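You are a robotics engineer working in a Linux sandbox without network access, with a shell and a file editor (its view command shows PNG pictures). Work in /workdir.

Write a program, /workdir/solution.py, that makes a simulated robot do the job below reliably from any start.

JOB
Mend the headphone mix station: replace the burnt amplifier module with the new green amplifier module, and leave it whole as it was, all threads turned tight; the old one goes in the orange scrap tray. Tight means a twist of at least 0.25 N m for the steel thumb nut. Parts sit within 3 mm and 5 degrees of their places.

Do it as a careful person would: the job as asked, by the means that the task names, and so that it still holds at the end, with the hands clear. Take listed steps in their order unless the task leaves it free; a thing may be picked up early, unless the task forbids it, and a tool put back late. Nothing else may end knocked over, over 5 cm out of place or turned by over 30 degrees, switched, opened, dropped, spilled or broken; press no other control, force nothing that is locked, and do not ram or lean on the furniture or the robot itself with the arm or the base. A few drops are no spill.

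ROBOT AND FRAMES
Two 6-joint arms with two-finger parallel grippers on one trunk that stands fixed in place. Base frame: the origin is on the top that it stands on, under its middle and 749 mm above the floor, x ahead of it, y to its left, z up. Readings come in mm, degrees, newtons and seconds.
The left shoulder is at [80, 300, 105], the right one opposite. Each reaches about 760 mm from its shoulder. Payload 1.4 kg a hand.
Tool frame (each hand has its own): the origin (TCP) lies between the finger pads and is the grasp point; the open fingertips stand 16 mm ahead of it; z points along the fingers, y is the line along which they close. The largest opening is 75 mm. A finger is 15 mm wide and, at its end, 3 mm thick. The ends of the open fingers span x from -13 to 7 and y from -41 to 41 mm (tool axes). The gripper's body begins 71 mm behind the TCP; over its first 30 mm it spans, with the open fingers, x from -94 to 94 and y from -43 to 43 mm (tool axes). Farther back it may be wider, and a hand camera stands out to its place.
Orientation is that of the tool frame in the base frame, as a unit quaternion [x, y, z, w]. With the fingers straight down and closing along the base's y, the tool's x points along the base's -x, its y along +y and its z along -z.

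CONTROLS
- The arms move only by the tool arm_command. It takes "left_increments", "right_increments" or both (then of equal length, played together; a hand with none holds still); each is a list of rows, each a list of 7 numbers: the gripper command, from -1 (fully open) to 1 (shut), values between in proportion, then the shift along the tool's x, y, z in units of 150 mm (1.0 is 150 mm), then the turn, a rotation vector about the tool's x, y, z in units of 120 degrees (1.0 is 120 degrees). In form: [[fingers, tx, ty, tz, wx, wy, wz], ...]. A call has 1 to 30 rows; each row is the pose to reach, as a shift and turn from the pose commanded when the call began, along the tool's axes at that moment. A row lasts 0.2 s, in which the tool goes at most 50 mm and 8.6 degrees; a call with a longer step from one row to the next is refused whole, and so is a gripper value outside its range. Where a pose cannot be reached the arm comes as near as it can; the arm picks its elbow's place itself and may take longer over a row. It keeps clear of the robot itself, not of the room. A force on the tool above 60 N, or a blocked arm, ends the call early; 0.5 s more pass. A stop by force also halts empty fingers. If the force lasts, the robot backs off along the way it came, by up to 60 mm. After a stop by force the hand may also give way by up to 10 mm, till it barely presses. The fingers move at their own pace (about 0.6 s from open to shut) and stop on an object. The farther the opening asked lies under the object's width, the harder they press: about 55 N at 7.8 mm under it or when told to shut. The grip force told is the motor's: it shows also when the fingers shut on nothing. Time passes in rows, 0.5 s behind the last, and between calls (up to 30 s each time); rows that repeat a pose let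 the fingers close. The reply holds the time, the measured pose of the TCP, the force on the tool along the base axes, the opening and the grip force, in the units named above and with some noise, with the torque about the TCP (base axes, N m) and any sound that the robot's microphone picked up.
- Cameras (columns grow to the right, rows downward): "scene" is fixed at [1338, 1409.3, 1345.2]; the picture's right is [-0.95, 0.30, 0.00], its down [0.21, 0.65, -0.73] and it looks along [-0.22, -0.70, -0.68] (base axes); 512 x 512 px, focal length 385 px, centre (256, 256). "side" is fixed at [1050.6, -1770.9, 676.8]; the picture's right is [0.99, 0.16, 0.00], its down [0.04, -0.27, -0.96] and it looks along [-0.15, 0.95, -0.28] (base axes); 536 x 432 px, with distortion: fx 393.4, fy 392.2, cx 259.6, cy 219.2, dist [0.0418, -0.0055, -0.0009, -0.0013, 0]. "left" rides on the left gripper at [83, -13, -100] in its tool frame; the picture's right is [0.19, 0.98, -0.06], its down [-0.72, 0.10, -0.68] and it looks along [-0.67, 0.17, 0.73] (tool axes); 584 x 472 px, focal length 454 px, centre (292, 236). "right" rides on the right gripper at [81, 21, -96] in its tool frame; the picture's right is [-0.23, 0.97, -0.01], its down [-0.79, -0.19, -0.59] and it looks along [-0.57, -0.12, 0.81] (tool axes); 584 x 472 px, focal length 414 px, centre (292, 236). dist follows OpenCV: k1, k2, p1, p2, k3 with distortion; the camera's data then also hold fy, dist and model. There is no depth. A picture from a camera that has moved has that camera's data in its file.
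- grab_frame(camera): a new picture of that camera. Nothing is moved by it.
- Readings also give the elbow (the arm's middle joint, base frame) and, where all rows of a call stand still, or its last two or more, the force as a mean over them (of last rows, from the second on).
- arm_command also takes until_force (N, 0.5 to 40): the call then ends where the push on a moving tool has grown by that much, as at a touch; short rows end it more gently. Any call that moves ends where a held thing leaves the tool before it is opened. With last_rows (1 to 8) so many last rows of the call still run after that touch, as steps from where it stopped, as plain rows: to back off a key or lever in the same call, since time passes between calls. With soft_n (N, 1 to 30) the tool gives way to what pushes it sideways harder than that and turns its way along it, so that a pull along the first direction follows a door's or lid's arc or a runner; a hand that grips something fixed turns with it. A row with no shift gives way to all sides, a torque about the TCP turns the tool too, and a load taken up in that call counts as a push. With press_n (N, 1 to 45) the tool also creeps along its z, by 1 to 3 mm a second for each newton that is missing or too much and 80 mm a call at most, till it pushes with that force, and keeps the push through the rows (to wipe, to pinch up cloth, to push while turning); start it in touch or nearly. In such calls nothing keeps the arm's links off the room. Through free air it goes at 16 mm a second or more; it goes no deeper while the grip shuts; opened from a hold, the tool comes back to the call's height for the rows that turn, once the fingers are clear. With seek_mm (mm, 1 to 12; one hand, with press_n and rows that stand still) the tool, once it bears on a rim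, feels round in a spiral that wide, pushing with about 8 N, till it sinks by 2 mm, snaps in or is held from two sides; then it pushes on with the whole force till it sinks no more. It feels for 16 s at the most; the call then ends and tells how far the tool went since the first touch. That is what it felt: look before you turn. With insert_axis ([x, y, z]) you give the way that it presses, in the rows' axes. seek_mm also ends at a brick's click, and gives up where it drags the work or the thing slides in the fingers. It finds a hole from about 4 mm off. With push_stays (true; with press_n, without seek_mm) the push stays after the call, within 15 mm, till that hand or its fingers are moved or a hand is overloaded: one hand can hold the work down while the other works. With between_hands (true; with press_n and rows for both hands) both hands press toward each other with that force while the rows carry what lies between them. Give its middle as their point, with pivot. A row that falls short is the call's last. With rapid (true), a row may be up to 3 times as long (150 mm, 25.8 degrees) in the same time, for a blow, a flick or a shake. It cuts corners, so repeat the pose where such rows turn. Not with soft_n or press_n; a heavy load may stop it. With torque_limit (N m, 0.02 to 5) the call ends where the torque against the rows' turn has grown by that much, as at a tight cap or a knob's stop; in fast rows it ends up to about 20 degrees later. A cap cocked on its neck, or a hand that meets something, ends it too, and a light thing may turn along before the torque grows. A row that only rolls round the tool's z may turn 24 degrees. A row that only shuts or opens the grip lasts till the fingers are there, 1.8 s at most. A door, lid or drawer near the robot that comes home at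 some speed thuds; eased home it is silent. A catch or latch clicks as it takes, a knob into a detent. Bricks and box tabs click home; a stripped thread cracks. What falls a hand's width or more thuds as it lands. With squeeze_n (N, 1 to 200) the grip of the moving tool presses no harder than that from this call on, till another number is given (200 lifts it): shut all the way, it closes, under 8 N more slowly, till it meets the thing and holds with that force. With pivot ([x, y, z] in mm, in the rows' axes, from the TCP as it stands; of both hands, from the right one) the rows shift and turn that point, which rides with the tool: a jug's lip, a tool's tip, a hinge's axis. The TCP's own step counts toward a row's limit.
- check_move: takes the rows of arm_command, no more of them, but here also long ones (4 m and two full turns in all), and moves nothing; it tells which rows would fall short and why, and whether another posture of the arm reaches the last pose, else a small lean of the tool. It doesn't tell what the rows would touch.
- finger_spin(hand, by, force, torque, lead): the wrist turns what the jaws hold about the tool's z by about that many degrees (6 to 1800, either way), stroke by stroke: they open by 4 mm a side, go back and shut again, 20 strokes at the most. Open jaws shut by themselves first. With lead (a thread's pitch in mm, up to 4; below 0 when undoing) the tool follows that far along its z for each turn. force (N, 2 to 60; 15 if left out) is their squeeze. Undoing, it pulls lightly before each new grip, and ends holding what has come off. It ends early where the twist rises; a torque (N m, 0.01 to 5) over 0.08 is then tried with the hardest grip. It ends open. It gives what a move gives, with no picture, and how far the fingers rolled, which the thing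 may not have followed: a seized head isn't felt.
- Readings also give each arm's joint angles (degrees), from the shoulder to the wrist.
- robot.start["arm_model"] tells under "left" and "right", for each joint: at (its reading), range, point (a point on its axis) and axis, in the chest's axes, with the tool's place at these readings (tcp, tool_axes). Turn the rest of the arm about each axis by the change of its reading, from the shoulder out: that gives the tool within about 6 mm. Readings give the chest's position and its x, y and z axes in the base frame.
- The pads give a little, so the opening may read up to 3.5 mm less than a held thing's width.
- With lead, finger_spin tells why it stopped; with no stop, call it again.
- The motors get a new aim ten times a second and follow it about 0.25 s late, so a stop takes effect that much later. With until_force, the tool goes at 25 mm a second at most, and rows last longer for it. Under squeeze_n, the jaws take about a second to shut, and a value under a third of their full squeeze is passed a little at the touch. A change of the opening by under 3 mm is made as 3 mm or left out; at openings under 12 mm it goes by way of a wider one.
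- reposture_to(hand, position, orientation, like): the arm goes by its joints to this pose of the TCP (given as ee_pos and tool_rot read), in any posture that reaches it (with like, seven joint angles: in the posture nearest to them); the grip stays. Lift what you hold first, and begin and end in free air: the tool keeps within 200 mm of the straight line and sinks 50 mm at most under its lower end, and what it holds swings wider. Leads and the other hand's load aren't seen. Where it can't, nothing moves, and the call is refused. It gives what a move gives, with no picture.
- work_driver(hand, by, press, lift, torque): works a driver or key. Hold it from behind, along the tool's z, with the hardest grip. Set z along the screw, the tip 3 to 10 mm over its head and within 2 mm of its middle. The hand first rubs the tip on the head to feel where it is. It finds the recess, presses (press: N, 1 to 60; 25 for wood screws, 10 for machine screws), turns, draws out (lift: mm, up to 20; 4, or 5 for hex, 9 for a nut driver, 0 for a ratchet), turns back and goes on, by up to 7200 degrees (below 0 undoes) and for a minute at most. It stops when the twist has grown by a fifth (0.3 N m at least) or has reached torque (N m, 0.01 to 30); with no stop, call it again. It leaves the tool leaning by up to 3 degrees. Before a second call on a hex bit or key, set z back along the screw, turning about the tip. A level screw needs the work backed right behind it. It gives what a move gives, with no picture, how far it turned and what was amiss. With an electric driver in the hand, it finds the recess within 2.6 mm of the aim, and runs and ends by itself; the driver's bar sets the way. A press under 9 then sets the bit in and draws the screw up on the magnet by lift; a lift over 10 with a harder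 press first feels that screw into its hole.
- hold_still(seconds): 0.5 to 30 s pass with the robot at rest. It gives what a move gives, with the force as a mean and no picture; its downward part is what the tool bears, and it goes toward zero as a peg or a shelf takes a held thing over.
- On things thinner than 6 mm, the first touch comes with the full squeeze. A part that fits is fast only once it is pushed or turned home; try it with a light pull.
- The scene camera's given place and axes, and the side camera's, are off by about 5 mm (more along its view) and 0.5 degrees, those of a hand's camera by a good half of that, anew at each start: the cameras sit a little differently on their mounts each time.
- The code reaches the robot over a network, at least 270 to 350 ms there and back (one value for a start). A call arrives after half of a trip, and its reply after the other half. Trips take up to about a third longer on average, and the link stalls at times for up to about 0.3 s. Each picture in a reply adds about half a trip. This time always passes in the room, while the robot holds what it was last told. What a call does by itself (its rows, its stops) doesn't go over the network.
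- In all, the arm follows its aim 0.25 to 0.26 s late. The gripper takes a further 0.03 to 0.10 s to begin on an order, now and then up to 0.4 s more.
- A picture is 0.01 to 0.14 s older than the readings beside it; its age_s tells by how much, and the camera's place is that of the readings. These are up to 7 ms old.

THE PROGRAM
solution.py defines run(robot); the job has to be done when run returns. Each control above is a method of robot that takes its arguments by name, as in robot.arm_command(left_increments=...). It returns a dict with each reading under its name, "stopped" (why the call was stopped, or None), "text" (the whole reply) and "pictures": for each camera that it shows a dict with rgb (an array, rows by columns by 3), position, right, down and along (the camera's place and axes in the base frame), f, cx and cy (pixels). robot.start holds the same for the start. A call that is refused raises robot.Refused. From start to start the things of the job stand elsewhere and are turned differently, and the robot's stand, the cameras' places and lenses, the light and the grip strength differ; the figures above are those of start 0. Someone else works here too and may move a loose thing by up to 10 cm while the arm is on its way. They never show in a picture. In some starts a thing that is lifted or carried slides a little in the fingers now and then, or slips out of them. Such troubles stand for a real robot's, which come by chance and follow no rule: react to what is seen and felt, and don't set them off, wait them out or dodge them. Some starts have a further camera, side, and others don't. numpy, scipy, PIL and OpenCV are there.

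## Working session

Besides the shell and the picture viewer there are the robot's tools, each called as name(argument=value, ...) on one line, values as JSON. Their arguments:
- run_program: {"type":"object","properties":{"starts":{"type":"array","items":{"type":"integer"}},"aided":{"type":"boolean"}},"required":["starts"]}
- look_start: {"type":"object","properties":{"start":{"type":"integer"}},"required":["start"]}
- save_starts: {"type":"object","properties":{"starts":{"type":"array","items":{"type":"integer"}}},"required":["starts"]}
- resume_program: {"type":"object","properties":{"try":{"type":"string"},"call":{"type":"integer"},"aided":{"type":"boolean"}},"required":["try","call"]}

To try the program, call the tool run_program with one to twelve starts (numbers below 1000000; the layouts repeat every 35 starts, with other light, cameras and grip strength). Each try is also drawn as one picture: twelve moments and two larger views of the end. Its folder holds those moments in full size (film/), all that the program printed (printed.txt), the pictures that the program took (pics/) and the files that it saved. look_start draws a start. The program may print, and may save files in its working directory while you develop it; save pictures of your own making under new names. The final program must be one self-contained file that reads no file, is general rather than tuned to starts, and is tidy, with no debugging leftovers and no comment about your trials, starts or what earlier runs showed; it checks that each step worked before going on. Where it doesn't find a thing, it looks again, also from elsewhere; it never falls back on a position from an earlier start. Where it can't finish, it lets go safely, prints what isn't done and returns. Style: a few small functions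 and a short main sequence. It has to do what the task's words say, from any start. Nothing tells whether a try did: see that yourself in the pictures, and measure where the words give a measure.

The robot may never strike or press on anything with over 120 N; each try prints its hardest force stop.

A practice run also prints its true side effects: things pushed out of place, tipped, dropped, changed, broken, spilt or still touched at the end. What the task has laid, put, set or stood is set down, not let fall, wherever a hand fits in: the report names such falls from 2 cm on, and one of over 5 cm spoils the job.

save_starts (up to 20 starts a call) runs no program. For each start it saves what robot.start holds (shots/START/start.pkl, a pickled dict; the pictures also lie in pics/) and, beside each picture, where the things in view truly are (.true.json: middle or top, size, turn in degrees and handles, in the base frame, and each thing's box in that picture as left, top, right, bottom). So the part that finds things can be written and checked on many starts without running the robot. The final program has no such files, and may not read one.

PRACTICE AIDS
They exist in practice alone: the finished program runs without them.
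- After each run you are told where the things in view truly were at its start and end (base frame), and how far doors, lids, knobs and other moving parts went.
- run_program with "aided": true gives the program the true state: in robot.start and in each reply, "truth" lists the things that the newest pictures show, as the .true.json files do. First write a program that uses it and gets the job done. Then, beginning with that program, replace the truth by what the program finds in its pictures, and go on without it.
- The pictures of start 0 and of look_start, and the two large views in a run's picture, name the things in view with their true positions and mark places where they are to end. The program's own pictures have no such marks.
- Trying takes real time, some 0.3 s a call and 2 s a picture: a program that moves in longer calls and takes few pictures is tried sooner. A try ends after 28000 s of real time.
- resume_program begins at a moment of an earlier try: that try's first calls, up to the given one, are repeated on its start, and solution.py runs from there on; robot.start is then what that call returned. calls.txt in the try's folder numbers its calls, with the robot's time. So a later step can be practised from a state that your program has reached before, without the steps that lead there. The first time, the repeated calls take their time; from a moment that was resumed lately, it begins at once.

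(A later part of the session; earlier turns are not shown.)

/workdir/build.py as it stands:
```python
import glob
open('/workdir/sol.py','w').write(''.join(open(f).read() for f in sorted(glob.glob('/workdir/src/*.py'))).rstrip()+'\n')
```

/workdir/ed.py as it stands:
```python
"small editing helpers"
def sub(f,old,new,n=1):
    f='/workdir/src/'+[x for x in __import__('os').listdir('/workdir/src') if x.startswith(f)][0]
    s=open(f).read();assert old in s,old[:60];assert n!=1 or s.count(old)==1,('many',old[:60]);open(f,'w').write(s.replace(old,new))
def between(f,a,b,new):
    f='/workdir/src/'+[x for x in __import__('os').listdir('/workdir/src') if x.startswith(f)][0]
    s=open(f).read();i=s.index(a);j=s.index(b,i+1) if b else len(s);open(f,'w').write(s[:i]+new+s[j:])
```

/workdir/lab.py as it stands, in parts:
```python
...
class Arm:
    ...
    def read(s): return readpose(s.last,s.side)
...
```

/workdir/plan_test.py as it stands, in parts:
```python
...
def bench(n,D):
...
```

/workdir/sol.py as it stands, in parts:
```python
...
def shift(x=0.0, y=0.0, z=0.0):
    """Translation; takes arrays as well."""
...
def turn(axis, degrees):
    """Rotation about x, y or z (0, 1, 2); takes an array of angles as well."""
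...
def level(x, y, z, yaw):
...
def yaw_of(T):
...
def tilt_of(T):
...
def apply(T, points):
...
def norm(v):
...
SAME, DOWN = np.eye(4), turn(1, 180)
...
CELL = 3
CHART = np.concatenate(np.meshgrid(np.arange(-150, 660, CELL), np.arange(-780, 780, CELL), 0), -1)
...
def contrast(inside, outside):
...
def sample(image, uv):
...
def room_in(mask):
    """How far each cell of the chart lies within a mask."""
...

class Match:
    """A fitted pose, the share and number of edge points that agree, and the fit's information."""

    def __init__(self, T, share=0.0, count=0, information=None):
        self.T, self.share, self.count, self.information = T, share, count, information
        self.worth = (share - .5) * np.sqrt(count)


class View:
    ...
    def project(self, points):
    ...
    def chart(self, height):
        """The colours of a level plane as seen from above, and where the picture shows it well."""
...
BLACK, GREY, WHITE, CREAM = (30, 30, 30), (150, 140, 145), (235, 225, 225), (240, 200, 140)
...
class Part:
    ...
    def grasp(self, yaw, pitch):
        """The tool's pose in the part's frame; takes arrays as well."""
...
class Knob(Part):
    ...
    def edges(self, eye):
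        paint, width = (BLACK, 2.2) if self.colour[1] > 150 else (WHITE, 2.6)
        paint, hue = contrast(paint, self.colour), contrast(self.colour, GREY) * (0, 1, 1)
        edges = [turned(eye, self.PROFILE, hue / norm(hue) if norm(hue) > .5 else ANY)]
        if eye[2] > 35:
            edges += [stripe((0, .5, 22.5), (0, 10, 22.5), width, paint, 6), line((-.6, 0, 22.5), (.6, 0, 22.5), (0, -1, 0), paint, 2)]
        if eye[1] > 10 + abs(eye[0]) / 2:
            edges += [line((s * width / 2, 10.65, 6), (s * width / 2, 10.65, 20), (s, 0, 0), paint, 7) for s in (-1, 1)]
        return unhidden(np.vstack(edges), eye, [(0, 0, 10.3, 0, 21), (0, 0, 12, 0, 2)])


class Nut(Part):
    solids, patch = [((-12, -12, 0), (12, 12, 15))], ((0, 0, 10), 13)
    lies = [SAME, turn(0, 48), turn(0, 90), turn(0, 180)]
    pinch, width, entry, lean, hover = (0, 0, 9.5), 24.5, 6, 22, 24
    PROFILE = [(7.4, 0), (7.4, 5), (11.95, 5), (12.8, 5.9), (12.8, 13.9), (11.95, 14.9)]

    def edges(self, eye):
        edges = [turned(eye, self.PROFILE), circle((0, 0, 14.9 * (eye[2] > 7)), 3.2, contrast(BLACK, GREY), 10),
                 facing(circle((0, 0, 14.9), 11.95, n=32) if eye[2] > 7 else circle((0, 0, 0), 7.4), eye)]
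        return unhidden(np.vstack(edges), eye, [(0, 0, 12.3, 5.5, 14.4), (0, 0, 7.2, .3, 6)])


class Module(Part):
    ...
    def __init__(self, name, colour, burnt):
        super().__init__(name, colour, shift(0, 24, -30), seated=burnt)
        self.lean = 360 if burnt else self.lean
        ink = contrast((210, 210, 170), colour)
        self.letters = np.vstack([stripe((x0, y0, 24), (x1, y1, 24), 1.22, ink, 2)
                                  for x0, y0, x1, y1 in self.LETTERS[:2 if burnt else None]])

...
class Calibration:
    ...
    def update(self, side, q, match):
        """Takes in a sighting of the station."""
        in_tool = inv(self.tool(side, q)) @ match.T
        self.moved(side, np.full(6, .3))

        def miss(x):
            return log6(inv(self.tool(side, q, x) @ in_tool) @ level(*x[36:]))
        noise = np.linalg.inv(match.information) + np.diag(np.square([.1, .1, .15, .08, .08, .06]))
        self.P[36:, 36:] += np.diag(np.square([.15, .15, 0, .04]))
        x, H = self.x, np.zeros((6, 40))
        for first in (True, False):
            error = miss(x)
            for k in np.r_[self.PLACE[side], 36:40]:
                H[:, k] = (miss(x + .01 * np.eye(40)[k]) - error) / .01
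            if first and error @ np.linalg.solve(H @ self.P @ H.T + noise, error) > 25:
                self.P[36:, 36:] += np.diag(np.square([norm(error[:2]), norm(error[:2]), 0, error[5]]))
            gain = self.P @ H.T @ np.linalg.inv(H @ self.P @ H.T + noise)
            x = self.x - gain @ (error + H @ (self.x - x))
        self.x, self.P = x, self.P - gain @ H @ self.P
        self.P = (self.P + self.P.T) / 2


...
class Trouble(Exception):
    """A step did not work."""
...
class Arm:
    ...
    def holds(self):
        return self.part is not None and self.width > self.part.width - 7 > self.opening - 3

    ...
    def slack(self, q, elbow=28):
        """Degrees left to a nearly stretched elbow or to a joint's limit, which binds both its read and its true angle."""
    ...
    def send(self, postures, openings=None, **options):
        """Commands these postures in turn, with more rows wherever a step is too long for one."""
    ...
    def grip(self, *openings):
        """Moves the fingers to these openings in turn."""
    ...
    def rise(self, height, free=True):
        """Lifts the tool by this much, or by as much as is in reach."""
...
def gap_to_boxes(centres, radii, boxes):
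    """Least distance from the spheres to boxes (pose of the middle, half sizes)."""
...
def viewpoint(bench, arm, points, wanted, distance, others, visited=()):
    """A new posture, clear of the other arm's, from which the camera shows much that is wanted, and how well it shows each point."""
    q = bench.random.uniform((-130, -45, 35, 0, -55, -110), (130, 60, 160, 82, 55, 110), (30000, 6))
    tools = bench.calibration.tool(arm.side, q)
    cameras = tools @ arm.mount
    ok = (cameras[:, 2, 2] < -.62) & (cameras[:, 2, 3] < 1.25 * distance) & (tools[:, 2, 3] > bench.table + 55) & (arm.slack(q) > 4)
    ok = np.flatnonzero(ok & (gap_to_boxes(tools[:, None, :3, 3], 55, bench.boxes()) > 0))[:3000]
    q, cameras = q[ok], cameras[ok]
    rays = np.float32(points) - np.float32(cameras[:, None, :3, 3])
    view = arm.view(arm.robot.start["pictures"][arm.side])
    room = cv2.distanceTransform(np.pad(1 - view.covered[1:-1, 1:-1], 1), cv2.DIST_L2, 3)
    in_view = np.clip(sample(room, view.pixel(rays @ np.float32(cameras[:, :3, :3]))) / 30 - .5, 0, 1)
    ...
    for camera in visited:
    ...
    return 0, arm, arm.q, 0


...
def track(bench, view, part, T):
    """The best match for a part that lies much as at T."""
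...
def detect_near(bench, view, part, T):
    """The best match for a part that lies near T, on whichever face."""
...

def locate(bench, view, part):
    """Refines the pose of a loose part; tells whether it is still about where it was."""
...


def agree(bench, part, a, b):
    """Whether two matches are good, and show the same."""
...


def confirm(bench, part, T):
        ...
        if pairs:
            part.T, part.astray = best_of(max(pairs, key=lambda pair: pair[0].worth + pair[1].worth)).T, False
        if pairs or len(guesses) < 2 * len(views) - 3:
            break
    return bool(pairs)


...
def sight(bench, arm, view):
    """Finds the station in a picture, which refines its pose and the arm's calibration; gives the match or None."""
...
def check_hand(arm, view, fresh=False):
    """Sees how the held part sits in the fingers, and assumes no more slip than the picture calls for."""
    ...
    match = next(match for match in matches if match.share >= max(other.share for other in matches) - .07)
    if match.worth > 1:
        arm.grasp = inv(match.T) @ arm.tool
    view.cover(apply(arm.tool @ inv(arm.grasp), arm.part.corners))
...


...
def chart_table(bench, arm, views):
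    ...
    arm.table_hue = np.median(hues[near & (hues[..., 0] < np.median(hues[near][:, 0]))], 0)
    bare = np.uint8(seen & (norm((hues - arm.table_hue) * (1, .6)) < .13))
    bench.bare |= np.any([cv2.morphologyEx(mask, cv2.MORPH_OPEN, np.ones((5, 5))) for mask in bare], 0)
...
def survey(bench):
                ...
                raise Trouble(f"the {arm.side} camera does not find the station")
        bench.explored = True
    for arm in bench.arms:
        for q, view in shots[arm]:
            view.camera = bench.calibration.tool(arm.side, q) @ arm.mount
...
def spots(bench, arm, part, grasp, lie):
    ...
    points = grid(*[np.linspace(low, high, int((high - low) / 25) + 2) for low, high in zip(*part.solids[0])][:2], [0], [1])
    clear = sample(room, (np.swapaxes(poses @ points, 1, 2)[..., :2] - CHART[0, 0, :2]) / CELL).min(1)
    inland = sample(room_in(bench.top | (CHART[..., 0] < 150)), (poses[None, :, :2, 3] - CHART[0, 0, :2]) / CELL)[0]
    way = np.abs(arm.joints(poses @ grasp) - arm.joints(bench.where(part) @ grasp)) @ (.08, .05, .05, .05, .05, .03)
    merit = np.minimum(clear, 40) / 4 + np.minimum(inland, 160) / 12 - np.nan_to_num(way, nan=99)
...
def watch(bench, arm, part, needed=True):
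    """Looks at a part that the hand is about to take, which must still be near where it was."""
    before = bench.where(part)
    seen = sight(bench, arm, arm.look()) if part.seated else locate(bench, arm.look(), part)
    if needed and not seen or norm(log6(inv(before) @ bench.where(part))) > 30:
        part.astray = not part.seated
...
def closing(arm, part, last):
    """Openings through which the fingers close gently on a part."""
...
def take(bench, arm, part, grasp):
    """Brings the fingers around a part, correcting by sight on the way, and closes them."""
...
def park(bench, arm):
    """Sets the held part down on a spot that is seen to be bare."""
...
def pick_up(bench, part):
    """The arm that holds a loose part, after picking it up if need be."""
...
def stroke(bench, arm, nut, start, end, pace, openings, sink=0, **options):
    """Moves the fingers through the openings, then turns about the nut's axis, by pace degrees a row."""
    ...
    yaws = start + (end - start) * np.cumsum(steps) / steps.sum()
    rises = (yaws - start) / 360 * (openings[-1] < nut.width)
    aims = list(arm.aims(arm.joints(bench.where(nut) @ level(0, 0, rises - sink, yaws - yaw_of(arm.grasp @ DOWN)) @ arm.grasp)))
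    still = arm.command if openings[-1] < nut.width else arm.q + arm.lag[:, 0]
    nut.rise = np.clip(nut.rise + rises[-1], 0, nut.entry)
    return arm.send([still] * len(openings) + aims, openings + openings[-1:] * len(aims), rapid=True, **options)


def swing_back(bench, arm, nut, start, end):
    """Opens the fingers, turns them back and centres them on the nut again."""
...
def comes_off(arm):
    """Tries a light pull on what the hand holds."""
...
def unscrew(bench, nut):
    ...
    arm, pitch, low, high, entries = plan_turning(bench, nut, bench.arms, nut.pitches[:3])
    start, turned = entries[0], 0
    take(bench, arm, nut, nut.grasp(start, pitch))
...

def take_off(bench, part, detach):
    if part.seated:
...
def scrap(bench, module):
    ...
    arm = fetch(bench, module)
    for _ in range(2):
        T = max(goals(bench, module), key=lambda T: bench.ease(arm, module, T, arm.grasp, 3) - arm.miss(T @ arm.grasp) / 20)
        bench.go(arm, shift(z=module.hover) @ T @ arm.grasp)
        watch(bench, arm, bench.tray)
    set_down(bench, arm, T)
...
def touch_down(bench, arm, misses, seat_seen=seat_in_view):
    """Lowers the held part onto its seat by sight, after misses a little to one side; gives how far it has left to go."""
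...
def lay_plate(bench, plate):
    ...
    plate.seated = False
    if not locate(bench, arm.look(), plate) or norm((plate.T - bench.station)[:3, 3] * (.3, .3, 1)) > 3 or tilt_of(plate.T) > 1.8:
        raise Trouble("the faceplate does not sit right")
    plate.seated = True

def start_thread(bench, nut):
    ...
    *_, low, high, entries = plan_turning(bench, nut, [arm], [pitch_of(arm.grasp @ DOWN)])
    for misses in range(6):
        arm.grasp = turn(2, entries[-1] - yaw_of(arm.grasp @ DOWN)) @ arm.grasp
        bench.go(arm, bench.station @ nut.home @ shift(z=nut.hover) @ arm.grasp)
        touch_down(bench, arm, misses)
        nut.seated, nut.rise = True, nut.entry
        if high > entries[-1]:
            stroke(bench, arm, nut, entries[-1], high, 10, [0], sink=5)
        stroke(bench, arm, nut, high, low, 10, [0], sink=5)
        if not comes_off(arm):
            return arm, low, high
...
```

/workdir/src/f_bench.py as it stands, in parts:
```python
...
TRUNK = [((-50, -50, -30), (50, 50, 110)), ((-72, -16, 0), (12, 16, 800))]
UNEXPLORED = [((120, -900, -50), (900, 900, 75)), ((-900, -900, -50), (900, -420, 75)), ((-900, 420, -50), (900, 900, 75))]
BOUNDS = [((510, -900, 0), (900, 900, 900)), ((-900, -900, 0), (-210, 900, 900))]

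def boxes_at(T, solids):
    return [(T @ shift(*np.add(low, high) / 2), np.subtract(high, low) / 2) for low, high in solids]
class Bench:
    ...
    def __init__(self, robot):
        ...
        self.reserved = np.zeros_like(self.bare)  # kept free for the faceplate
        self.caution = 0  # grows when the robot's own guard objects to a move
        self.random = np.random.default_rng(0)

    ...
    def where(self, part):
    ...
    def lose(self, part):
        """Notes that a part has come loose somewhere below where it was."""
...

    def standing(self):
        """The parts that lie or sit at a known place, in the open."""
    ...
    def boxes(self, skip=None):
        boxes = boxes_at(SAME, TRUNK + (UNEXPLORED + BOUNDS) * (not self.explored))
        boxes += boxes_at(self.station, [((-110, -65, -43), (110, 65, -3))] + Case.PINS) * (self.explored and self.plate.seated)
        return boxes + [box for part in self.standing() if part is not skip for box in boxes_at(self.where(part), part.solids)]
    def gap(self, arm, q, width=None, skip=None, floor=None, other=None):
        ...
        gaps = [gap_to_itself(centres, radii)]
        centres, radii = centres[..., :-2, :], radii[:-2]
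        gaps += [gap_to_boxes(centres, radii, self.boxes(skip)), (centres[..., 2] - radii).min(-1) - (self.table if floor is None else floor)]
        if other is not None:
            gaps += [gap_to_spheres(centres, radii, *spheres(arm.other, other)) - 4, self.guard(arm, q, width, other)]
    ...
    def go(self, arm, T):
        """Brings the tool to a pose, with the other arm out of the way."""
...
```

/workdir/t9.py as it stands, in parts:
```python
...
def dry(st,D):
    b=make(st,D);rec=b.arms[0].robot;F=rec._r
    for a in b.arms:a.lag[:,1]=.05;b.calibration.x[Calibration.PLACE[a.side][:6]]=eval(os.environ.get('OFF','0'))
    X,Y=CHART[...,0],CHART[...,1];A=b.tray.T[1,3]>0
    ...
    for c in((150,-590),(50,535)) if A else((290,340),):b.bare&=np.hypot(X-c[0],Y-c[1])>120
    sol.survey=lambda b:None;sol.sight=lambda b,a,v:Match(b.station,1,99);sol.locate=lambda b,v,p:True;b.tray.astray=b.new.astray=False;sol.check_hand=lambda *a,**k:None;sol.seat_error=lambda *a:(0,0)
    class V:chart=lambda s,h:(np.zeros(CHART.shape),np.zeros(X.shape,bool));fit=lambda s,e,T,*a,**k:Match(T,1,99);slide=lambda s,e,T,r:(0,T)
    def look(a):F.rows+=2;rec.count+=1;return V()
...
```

View /workdir/v/m1.png

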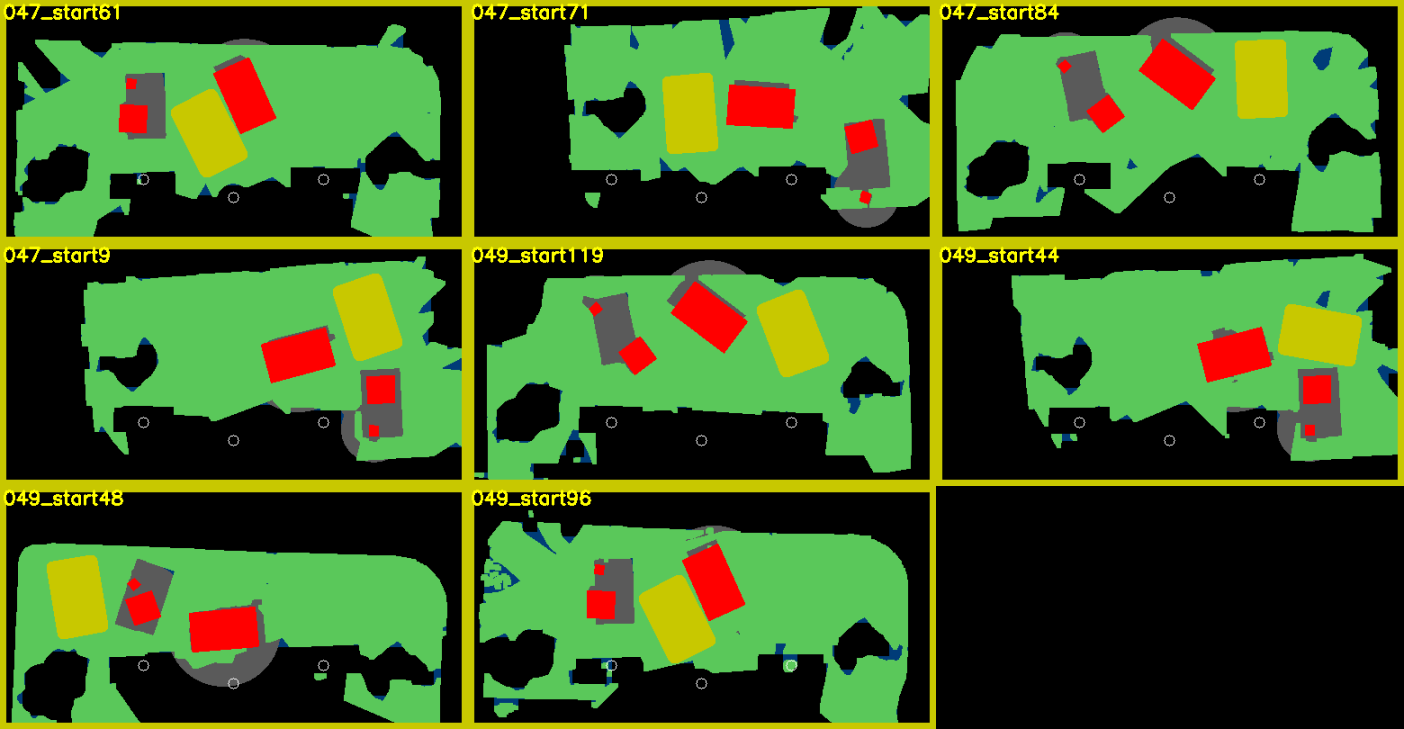

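```bash
cd /workdir && cat > x.py <<'EOF'
from ed import *
sub('e_','return self.part is not None and self.width > self.part.width - 7 > self.opening - 3','return self.part is not None and self.width > max(self.part.width - 7, self.opening + 2)')
sub('c_','contrast(self.colour, GREY) * (0, 1, 1)','contrast(self.colour, GREY) * (.6, 1, 1)')
sub('c_','if norm(hue) > .5 else','if norm(hue[1:]) > .5 else')
sub('c_','24.5, 6, 22, 24','24.5, 6, 18, 24')
sub('c_','self.lean = 360 if','self.lean = 170 if')
sub('b_','''class Match:''','''def on_chart(chart, points):
    cells = np.nan_to_num((points - CHART[0, 0])[..., 1::-1] / CELL).round().clip(0, np.subtract(chart.shape, 1)).astype(int)
    return chart[cells[..., 0], cells[..., 1]]


class Match:''')
between('f_','UNEXPLORED =','def boxes_at','''CLUTTER = 75  # how high things may stand wherever the table is not known to be clear


''')
sub('f_','''        self.caution = 0  # grows when the robot's own guard objects to a move
''','''        self.admitted, self.leeway = np.zeros_like(self.bare), np.zeros(self.bare.shape)  # see admit
        self.rear, self.front = -15, 470  # beyond these lines there may be boards that lean outward
        self.caution = 0  # grows with each failure of a step, and so widens margins and varies choices
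''')
sub('f_','''    def standing(self):''','''    def admit(self, part, radius):
        """Lets the hands come down around a part that has been found; leeway is the distance from where they may not."""
        corners = apply(self.where(part), part.corners)
        self.rear, self.front = min(self.rear, corners[:, 0].min() - 100), max(self.front, corners[:, 0].max() + 40)
        self.admitted |= norm((CHART - corners.mean(0))[..., :2]) < radius
        self.leeway = room_in(cv2.morphologyEx(np.uint8(self.admitted | self.bare), cv2.MORPH_CLOSE, np.ones((15, 15))))

    def standing(self):''')
sub('f_','''        boxes = boxes_at(SAME, TRUNK + (UNEXPLORED + BOUNDS) * (not self.explored))
''','''        boxes = boxes_at(SAME, TRUNK)
        for foot in level([self.rear, self.front], 0, CLUTTER, [180, 0]):
            boxes += boxes_at(foot @ turn(1, 35), [((0, -900, 0), (200, 900, 370))])
''')
sub('f_','''        centres, radii = centres[..., :-2, :], radii[:-2]
        gaps += [gap_to_boxes(centres, radii, self.boxes(skip)), (centres[..., 2] - radii).min(-1) - (self.table if floor is None else floor)]
''','''        centres, radii = centres[..., :-3, :], radii[:-3]
        below = np.minimum(np.hypot(on_chart(self.leeway, centres), np.maximum(centres[..., 2] - CLUTTER, 0)),
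                           centres[..., 2] - (self.table if floor is None else floor))
        gaps += [gap_to_boxes(centres, radii, self.boxes(skip)), (below - radii).min(-1)]
''')
sub('h_','''    clear = sample(room, (np.swapaxes(poses @ points, 1, 2)[..., :2] - CHART[0, 0, :2]) / CELL).min(1)
    inland = sample(room_in(bench.top | (CHART[..., 0] < 150)), (poses[None, :, :2, 3] - CHART[0, 0, :2]) / CELL)[0]
''','''    clear = on_chart(room, np.swapaxes(poses @ points, 1, 2)[..., :3]).min(1)
    inland = on_chart(room_in(bench.top | (CHART[..., 0] < 150)), poses[:, :3, 3])
''')
sub('g_','''.T, False
        if pairs or''','''.T, False
            bench.admit(part, 90 + 1.3 * part.patch[1])
        if pairs or''')
sub('g_','''bare = np.uint8(seen & (norm(''','''bare = np.uint8(seen & (CHART[..., 0] < bench.front) & (norm(''')
sub('g_','''        bench.explored = True
    for arm''','''        bench.explored = True
        bench.admit(bench.case, 190)
    for arm''')
sub('g_','''(tools[:, 2, 3] > bench.table + 55) &''','''(arm.slack(q) > 4)
    ok &= tools[:, 2, 3] > 55 + np.where(on_chart(bench.leeway, tools[:, :3, 3]) > 55, bench.table, CLUTTER)
    XX''')
sub('g_','''
    XX (arm.slack(q) > 4)''','')
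between('g_','def locate(','def agree(','''def as_expected(view, match, T):
    """Whether a match, though perhaps faint, shows a part just where it should be."""
    return match.share > .45 and match.count > 20 and norm(np.subtract(*view.project([match.T[:3, 3], T[:3, 3]]))) < 15


def locate(bench, view, part):
    """Refines the pose of a loose part; tells whether it is still about where it was."""
    match = track(bench, view, part, part.T)
    if match.share < .8 or tilt_of(match.T) > 30:
        fresh = detect_near(bench, view, part, part.T)
        match = fresh if fresh.worth > max(match.worth + .6, 1.3) else match
    if seen := match.worth > 1.3 or as_expected(view, match, part.T):
        part.T = match.T
    return seen


''')
sub('g_','''            if match.worth > 1:
                return log6''','''            if match.worth > 1 or as_expected(view, match, seat):
                return log6''')
sub('i_','''    """Looks at a part that the hand is about to take, which must still be near where it was."""
    before = bench.where(part)
    seen = sight(bench, arm, arm.look()) if part.seated else locate(bench, arm.look(), part)
''','''    """Looks at a part that the hand is coming to, which must still be near where it was."""
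    before, view = bench.where(part), arm.look()
    if arm.part not in (None, part):
        check_hand(arm, view)
    seen = sight(bench, arm, view) if part.seated else locate(bench, view, part)
''')
sub('i_','''    for _ in range(2):
        T = max(''','''    for first in (True, False):
        T = max(''')
sub('i_','watch(bench, arm, bench.tray)','watch(bench, arm, bench.tray, needed=first and bench.caution < 2)')
sub('i_','''    return arm.send([still] * len(openings) + aims, openings + openings[-1:] * len(aims), rapid=True, **options)
''','''    reply = arm.send([still] * len(openings) + aims, openings + openings[-1:] * len(aims), rapid=True, **options)
    if gripping and not arm.holds:
        bench.lose(nut)
        raise Trouble(f"the {nut.name} has left the fingers")
    return reply
''')
sub('i_','''    rises = (yaws - start) / 360 * (openings[-1] < nut.width)
''','''    gripping = openings[-1] < nut.width
    rises = (yaws - start) / 360 * gripping
''')
sub('i_','still = arm.command if openings[-1] < nut.width else','still = arm.command if gripping else')
between('i_','''    start, turned = entries[0], 0''','def take_off','''    take(bench, arm, nut, nut.grasp(yaw := entries[0], pitch))
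    for _ in range(3600 // (high - low)):
        if nut.rise > 2 and comes_off(arm):
            nut.seated = False
            arm.grip(0)
            arm.rise(nut.hover - 8)
            return check_hand(arm, arm.look(), fresh=True)
        if yaw == high:
            swing_back(bench, arm, nut, high, yaw := low)
        stroke(bench, arm, nut, yaw, yaw := high, 14, closing(arm, nut, 19))
    raise Trouble(f"the {nut.name} does not come off")


''')
between('i_','''    for misses in range(6):''','''        if not comes_off(arm):''','''    for misses in range(6):
        arm.grasp = turn(2, (start := max(entries[-3:])) - yaw_of(arm.grasp @ DOWN)) @ arm.grasp
        bench.go(arm, bench.station @ nut.home @ shift(z=nut.hover) @ arm.grasp)
        touch_down(bench, arm, misses)
        nut.seated, nut.rise = True, nut.entry
        stroke(bench, arm, nut, start, low, 10, [0], sink=5)
''')
sub('i_','''tilt_of(plate.T) > 1.8:
''','''tilt_of(plate.T) > 1.8:
        park(bench, pick_up(bench, plate))
''')
s=open('t9.py').read()
s=s.replace("    sol.survey=lambda","    b.admit(b.case,190);b.bare&=X<b.front;b.top&=X<b.front;b.admit(b.tray,150);b.admit(b.new,112)\n    sol.survey=lambda").replace("a.lag[:,1]=.05;","a.lag[:,1]=.05;a.learn_lag=lambda *a:0;")
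open('t9.py','w').write(s)
EOF
python x.py && python build.py && grep -n "def lose" -A8 src/f_bench.py && export OMP_NUM_THREADS=1 && (python t9.py 26 49 13 9 > /tmp/a.txt 2>&1 & python t9.py 1 0 11 24 > /tmp/b.txt 2>&1; wait); tail -n 5 /tmp/a.txt /tmp/b.txt
```

```text
51:    def lose(self, part):
52-        """Notes that a part has come loose somewhere below where it was."""
53-        part.T, part.seated, part.astray = self.where(part), False, True
54-        part.T[2, 3] = self.table
55-        if arm := self.hand_with(part):
56-            arm.part = None
57-
58-    def footprint(self, part, T=None):
59-        cells = (apply(self.where(part) if T is None else T, part.corners) - CHART[0, 0])[:, :2] / CELL
==> /tmp/a.txt <==
26 0 51 55 47 48 49 (r1.00) <r p0 210> 158 (l0.92) (r0.77) <l p-12 210> 166 43 102 34 169 <r p-0 210> (r1.00) 164 <l p0 50> (l0.92) (r0.78) 280 42 30 33 30 32 total 1531 cpu 90
49 0 54 49 45 45 51 (r1.00) <r p0 210> 154 (l0.99) <l p0 210> 153 34 85 44 176 <r p0 210> (r1.00) 157 <l p0 210> (l0.99) 155 45 39 34 39 32 total 1391 cpu 70
13 0 57 55 49 47 47 (r1.00) <l p0 200> 162 (l1.00) <l p0 210> 159 29 54 43 168 <l p0 200> (r1.00) 175 <l p0 210> (l1.00) 161 38 29 38 35 34 total 1379 cpu 72
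9 0 57 51 50 49 56 (r0.73) (l0.78) <r p0 210> 149 (r1.00) <r p0 210> 166 30 59 45 169 <r p0 210> (r0.52) (l0.78) 160 <r p0 210> (r1.00) 163 44 35 34 30 32 total 1379 cpu 79

==> /tmp/b.txt <==
1 0 59 49 51 49 56 (r0.81) (l0.54) <r p0 210> 161 (r1.00) <r p0 210> 153 29 57 65 55 <r p0 210> (r0.82) (l0.54) 167 <r p-0 210> (r1.00) 174 41 40 32 32 31 total 1301 cpu 84
0 0 56 57 53 54 53 (r0.88) (l-9.00) <r p0 85> 203 (r0.74) (l0.92) <r p0 210> 153 34 93 36 180 <r p0 85> (r0.88) (l-9.00) 206 <r p0 210> (r0.77) (l0.92) 167 45 34 31 30 34 total 1517 cpu 95
11 0 58 54 51 57 54 (r0.98) <r p0 210> 156 (r1.00) <r p0 210> 151 27 53 40 48 <r p0 210> (r0.97) 161 <r p0 210> (r1.00) 166 41 33 36 30 33 total 1248 cpu 66
24 0 53 52 51 49 56 (r0.87) (l1.00) <r p0 210> 148 (r1.00) <r p0 210> 155 32 66 40 163 <l p0 210> (r0.75) (l1.00) 154 <r p0 210> (r1.00) 164 44 32 33 32 34 total 1358 cpu 79
```

```bash
cd /workdir && ls && wc -l src/*.py sol.py solution.py && cat solution.py && cat build.py
```

```text
__pycache__
build.py
cal.py
cal2.py
cal3.py
desync.py
dev.py
dev_solution.py
devlib.py
devrun.py
ed.py
err.py
exp_nut.py
exp_on.py
fake.py
far.py
fing.py
fitcase.py
fitmod.py
fitsmall.py
fp.py
gd.py
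geo.py
guard.py
guardfit.py
jl.py
lab.py
lag.py
lm.py
lv.py
m.py
mont.py
old
own.py
pics
pl.py
plan_test.py
runs
seg.py
shots
sm.py
sol.py
solution.py
src
stairs.pkl
start0
stiff.py
t1.py
t10.py
t2.py
t3.py
t4.py
t5.py
t6.py
t7.py
t8.py
t9.py
tab.py
tab2.py
tracer.py
v
vis.py
x.py
   134 src/a_geometry.py
   264 src/b_vision.py
   197 src/c_parts.py
    66 src/d_calibration.py
   305 src/e_arm.py
   174 src/f_bench.py
   255 src/g_seeing.py
   148 src/h_planning.py
   395 src/i_handling.py
    74 src/j_job.py
  2012 sol.py
     3 solution.py
  4027 total
import sys;sys.path.insert(0,'/workdir')
from devrun import *
def run(robot):go(robot)
import glob
open('/workdir/sol.py','w').write(''.join(open(f).read() for f in sorted(glob.glob('/workdir/src/*.py'))).rstrip()+'\n')
```

```bash
cd /workdir && cat devrun.py tracer.py sm.py
```

```text
"runs the job's steps with logging and a checkpoint before each"
from devlib import *
import tracer
def go(robot,ck=None,first=0,last=99,tries=True,only=None):
    b=bload(ck,robot) if ck else Bench(Rec(robot))
    if ck:
        for a in b.arms:a.note(robot.start);a.robot.start=dict(robot.start,pictures=b.pics)
    else:b.pics={k:robot.start['pictures'][k] for k in SHOULDER}
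    tracer.install(b)
    for k,(text,step,*args) in enumerate(sol.steps(b)):
        if first<=k<=last and (only is None or k in only):
            log(f'== {k} {text}');bsave(f'ck{k:02d}.pkl',b)
            try:sol.attempt(b,step,*args) if tries else step(b,*args)
            except Trouble as e:print('FAILED',k,text,e);bsave('ckfail.pkl',b);return b
    bsave("ckend.pkl",b)
    if last==99 and only is None and first<99:
        for a in b.arms:b.rest(a)
    return b
"wraps the program's functions with logging and checkpoints (development only)"
from devlib import *
B=[None];depth=[0]
def fmt(x):
    if isinstance(x,Part):return x.name
    if isinstance(x,Arm):return x.side
    if isinstance(x,dict):return ''
    if isinstance(x,Match):return 'M%.2f/%d %s'%(x.share,x.count,P(x.T))
    if isinstance(x,np.ndarray):return P(x) if x.shape==(4,4) else str(x) if x.size<7 else ''
    if isinstance(x,(tuple,list)):return ' '.join(map(fmt,x[:6]))
    if isinstance(x,(float,np.floating)):return '%.2f'%x
    return '' if isinstance(x,(Bench,View)) or x is None else str(x)[:30]
def wrapf(owner,name,enter=False,after=None):
    f=getattr(owner,name,None)
    if f is None:return
    def g(*a,**k):
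        r=B[0].arms[0].robot;t0=time.process_time()
        if enter:log(' '*depth[0]+f'{r.count} t{r.t:.0f} > {name}',fmt(a))
        depth[0]+=1
        try:out=f(*a,**k)
        except Trouble as e:log(' '*depth[0]+f'{r.count} x {name}: {e}');raise
        finally:depth[0]-=1
        dt=time.process_time()-t0
        if not enter or out is not None or after:log(' '*depth[0]+f'{r.count} {name}',fmt(a),'=',fmt(out),after(*a) if after else '',f'cpu{dt:.0f}' if dt>2 else '')
        return out
    setattr(owner,name,g)
def held(arm):
    b=B[0]
    return f'F{arm.force} w{arm.width} '+(f'seat{log6(inv(b.station@arm.part.home)@arm.tool@inv(arm.grasp))}' if arm.part else P(inv(b.station)@arm.tool@DOWN))
def install(b):
    B[0]=b;look=Arm.look
    def lk(a):
        v=look(a);pic=dict(f=v.f,cx=v.picture['cx'],cy=v.picture['cy'],rgb=cv2.imencode('.jpg',v.rgb,[cv2.IMWRITE_JPEG_QUALITY,95,cv2.IMWRITE_JPEG_SAMPLING_FACTOR,cv2.IMWRITE_JPEG_SAMPLING_FACTOR_444])[1])
        pickle.dump(dict(pic=pic,cam=v.camera,tool=a.tool,q=a.q,side=a.side,width=a.width,S=b.station,grasp=a.grasp,held=a.part and a.part.name,parts={p.name:(p.seated,b.where(p)) for p in b.parts}),open(f'view_{a.robot.count:04d}.pkl','wb'));return v
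    Arm.look=lk;up=Calibration.update
    def upd(c,side,q,m):
        d=log6(inv(c.station)@m.T);S=c.station;up(c,side,q,m);log(' '*depth[0]+f'{b.arms[0].robot.count} sight {side} {m.share:.2f}/{m.count} {d} moved {log6(inv(S)@c.station)[[0,1,5]]}')
    Calibration.update=upd
    for n in('survey','search','find','find_station','pick_up','set_down','pull_off','unscrew','lift_plate','push_home','screw_on','lay_plate','recover','park','loosen','tighten','start_thread','take','enter','fetch','scrap','let_go'):wrapf(sol,n,True)
    wrapf(Bench,'back_away',True);wrapf(Arm,'anchor',after=lambda a:f'{a.adrift} {a.command-a.q}')
    for n in('track','detect_near','confirm','plan_hold','learn_from_miss','plan_pick','plan_spot','plan_turning','seat_error','plan_lift'):wrapf(sol,n)
    wrapf(sol,'locate',after=lambda b,v,p:P(p.T));wrapf(Arm,'push',after=lambda a,*_:held(a))
    wrapf(sol,'check_hand',after=lambda a,*_:f'{log6(a.grasp@DOWN)} w{a.width}');wrapf(sol,'touch_down',after=lambda b,a,*_:held(a));wrapf(Arm,'trim',after=lambda a,T,*_:f'{log6(inv(T)@a.tool@inv(a.grasp))}');wrapf(sol,'post_watcher',True);wrapf(sol,'stroke',after=lambda b,a,*_:held(a)+f' j6 {a.command[5]-a.q[5]:.2f}')
    send=Arm.send;JL=open('joints.txt','w')
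    def sd(a,postures,*r,**k):
        q0,c0=a.q,a.command;goal=sys._getframe(1).f_locals.get('points');name=sys._getframe(2).f_code.co_name+'/'+sys._getframe(1).f_code.co_name
        try:return send(a,postures,*r,**k)
        finally:print(a.robot.count,a.side,name,len(postures),*np.r_[q0,c0,a.q if goal is None else goal[-1],a.command,a.q,a.lag.T.ravel(),a.force].round(3),file=JL,flush=True)
    Arm.send=sd
"summary of runs' logs: step times, troubles, sounds"
import sys,re,glob
for d in sorted(glob.glob(f'/workdir/runs/{sys.argv[1]}*')):
    print('###',d.split('/')[-1],open(d+'/printed.txt').read().strip()[-300:]);L=open(d+'/log.txt').read().split('\n');t=0;row=None;rows=[]
    for l in L:
        if l.startswith('=='):row=[l.split()[1],t,0,[]];rows.append(row)
        elif m:=re.match(r' *(\d+) t(\d+) >',l):
            t=int(m[2])
            if not row[3]:row[1]=t;row[3].append('@'+m[1])
        elif m:=re.match(r' *(\d+) x \w+: (.*)',l):
            if not any(m[2][:70] in e and m[1] in e for e in row[3]):row[3].append(f'X{m[1]} {m[2][:70]};')
        elif m:=re.match(r' *! (\d+) (.*)',l):
            if not re.fullmatch(r"\['heard: (pop|snap)'\]",m[2]):row[3].append(f'!{m[1]} '+('T' if 'torque grew' in m[2] else re.sub(r'hand out of reach.*?\(','',m[2])[2:75]+';'))
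        elif ' touch_down ' in l:row[2]+=1
        elif m:=re.search(r'(seat_error|learn_from_miss).*= (.*)',l):row[3].append(m[1][0]+re.sub(' +',' ',m[2].strip()))
    print(' | '.join(f'{r[0]}: {n[1]-r[1]}s'+(f' td{r[2]}' if r[2] else '')+' '+' '.join(r[3][:9]+['...']*(len(r[3])>9)) for r,n in zip(rows,rows[1:]+[[0,t]])))
```

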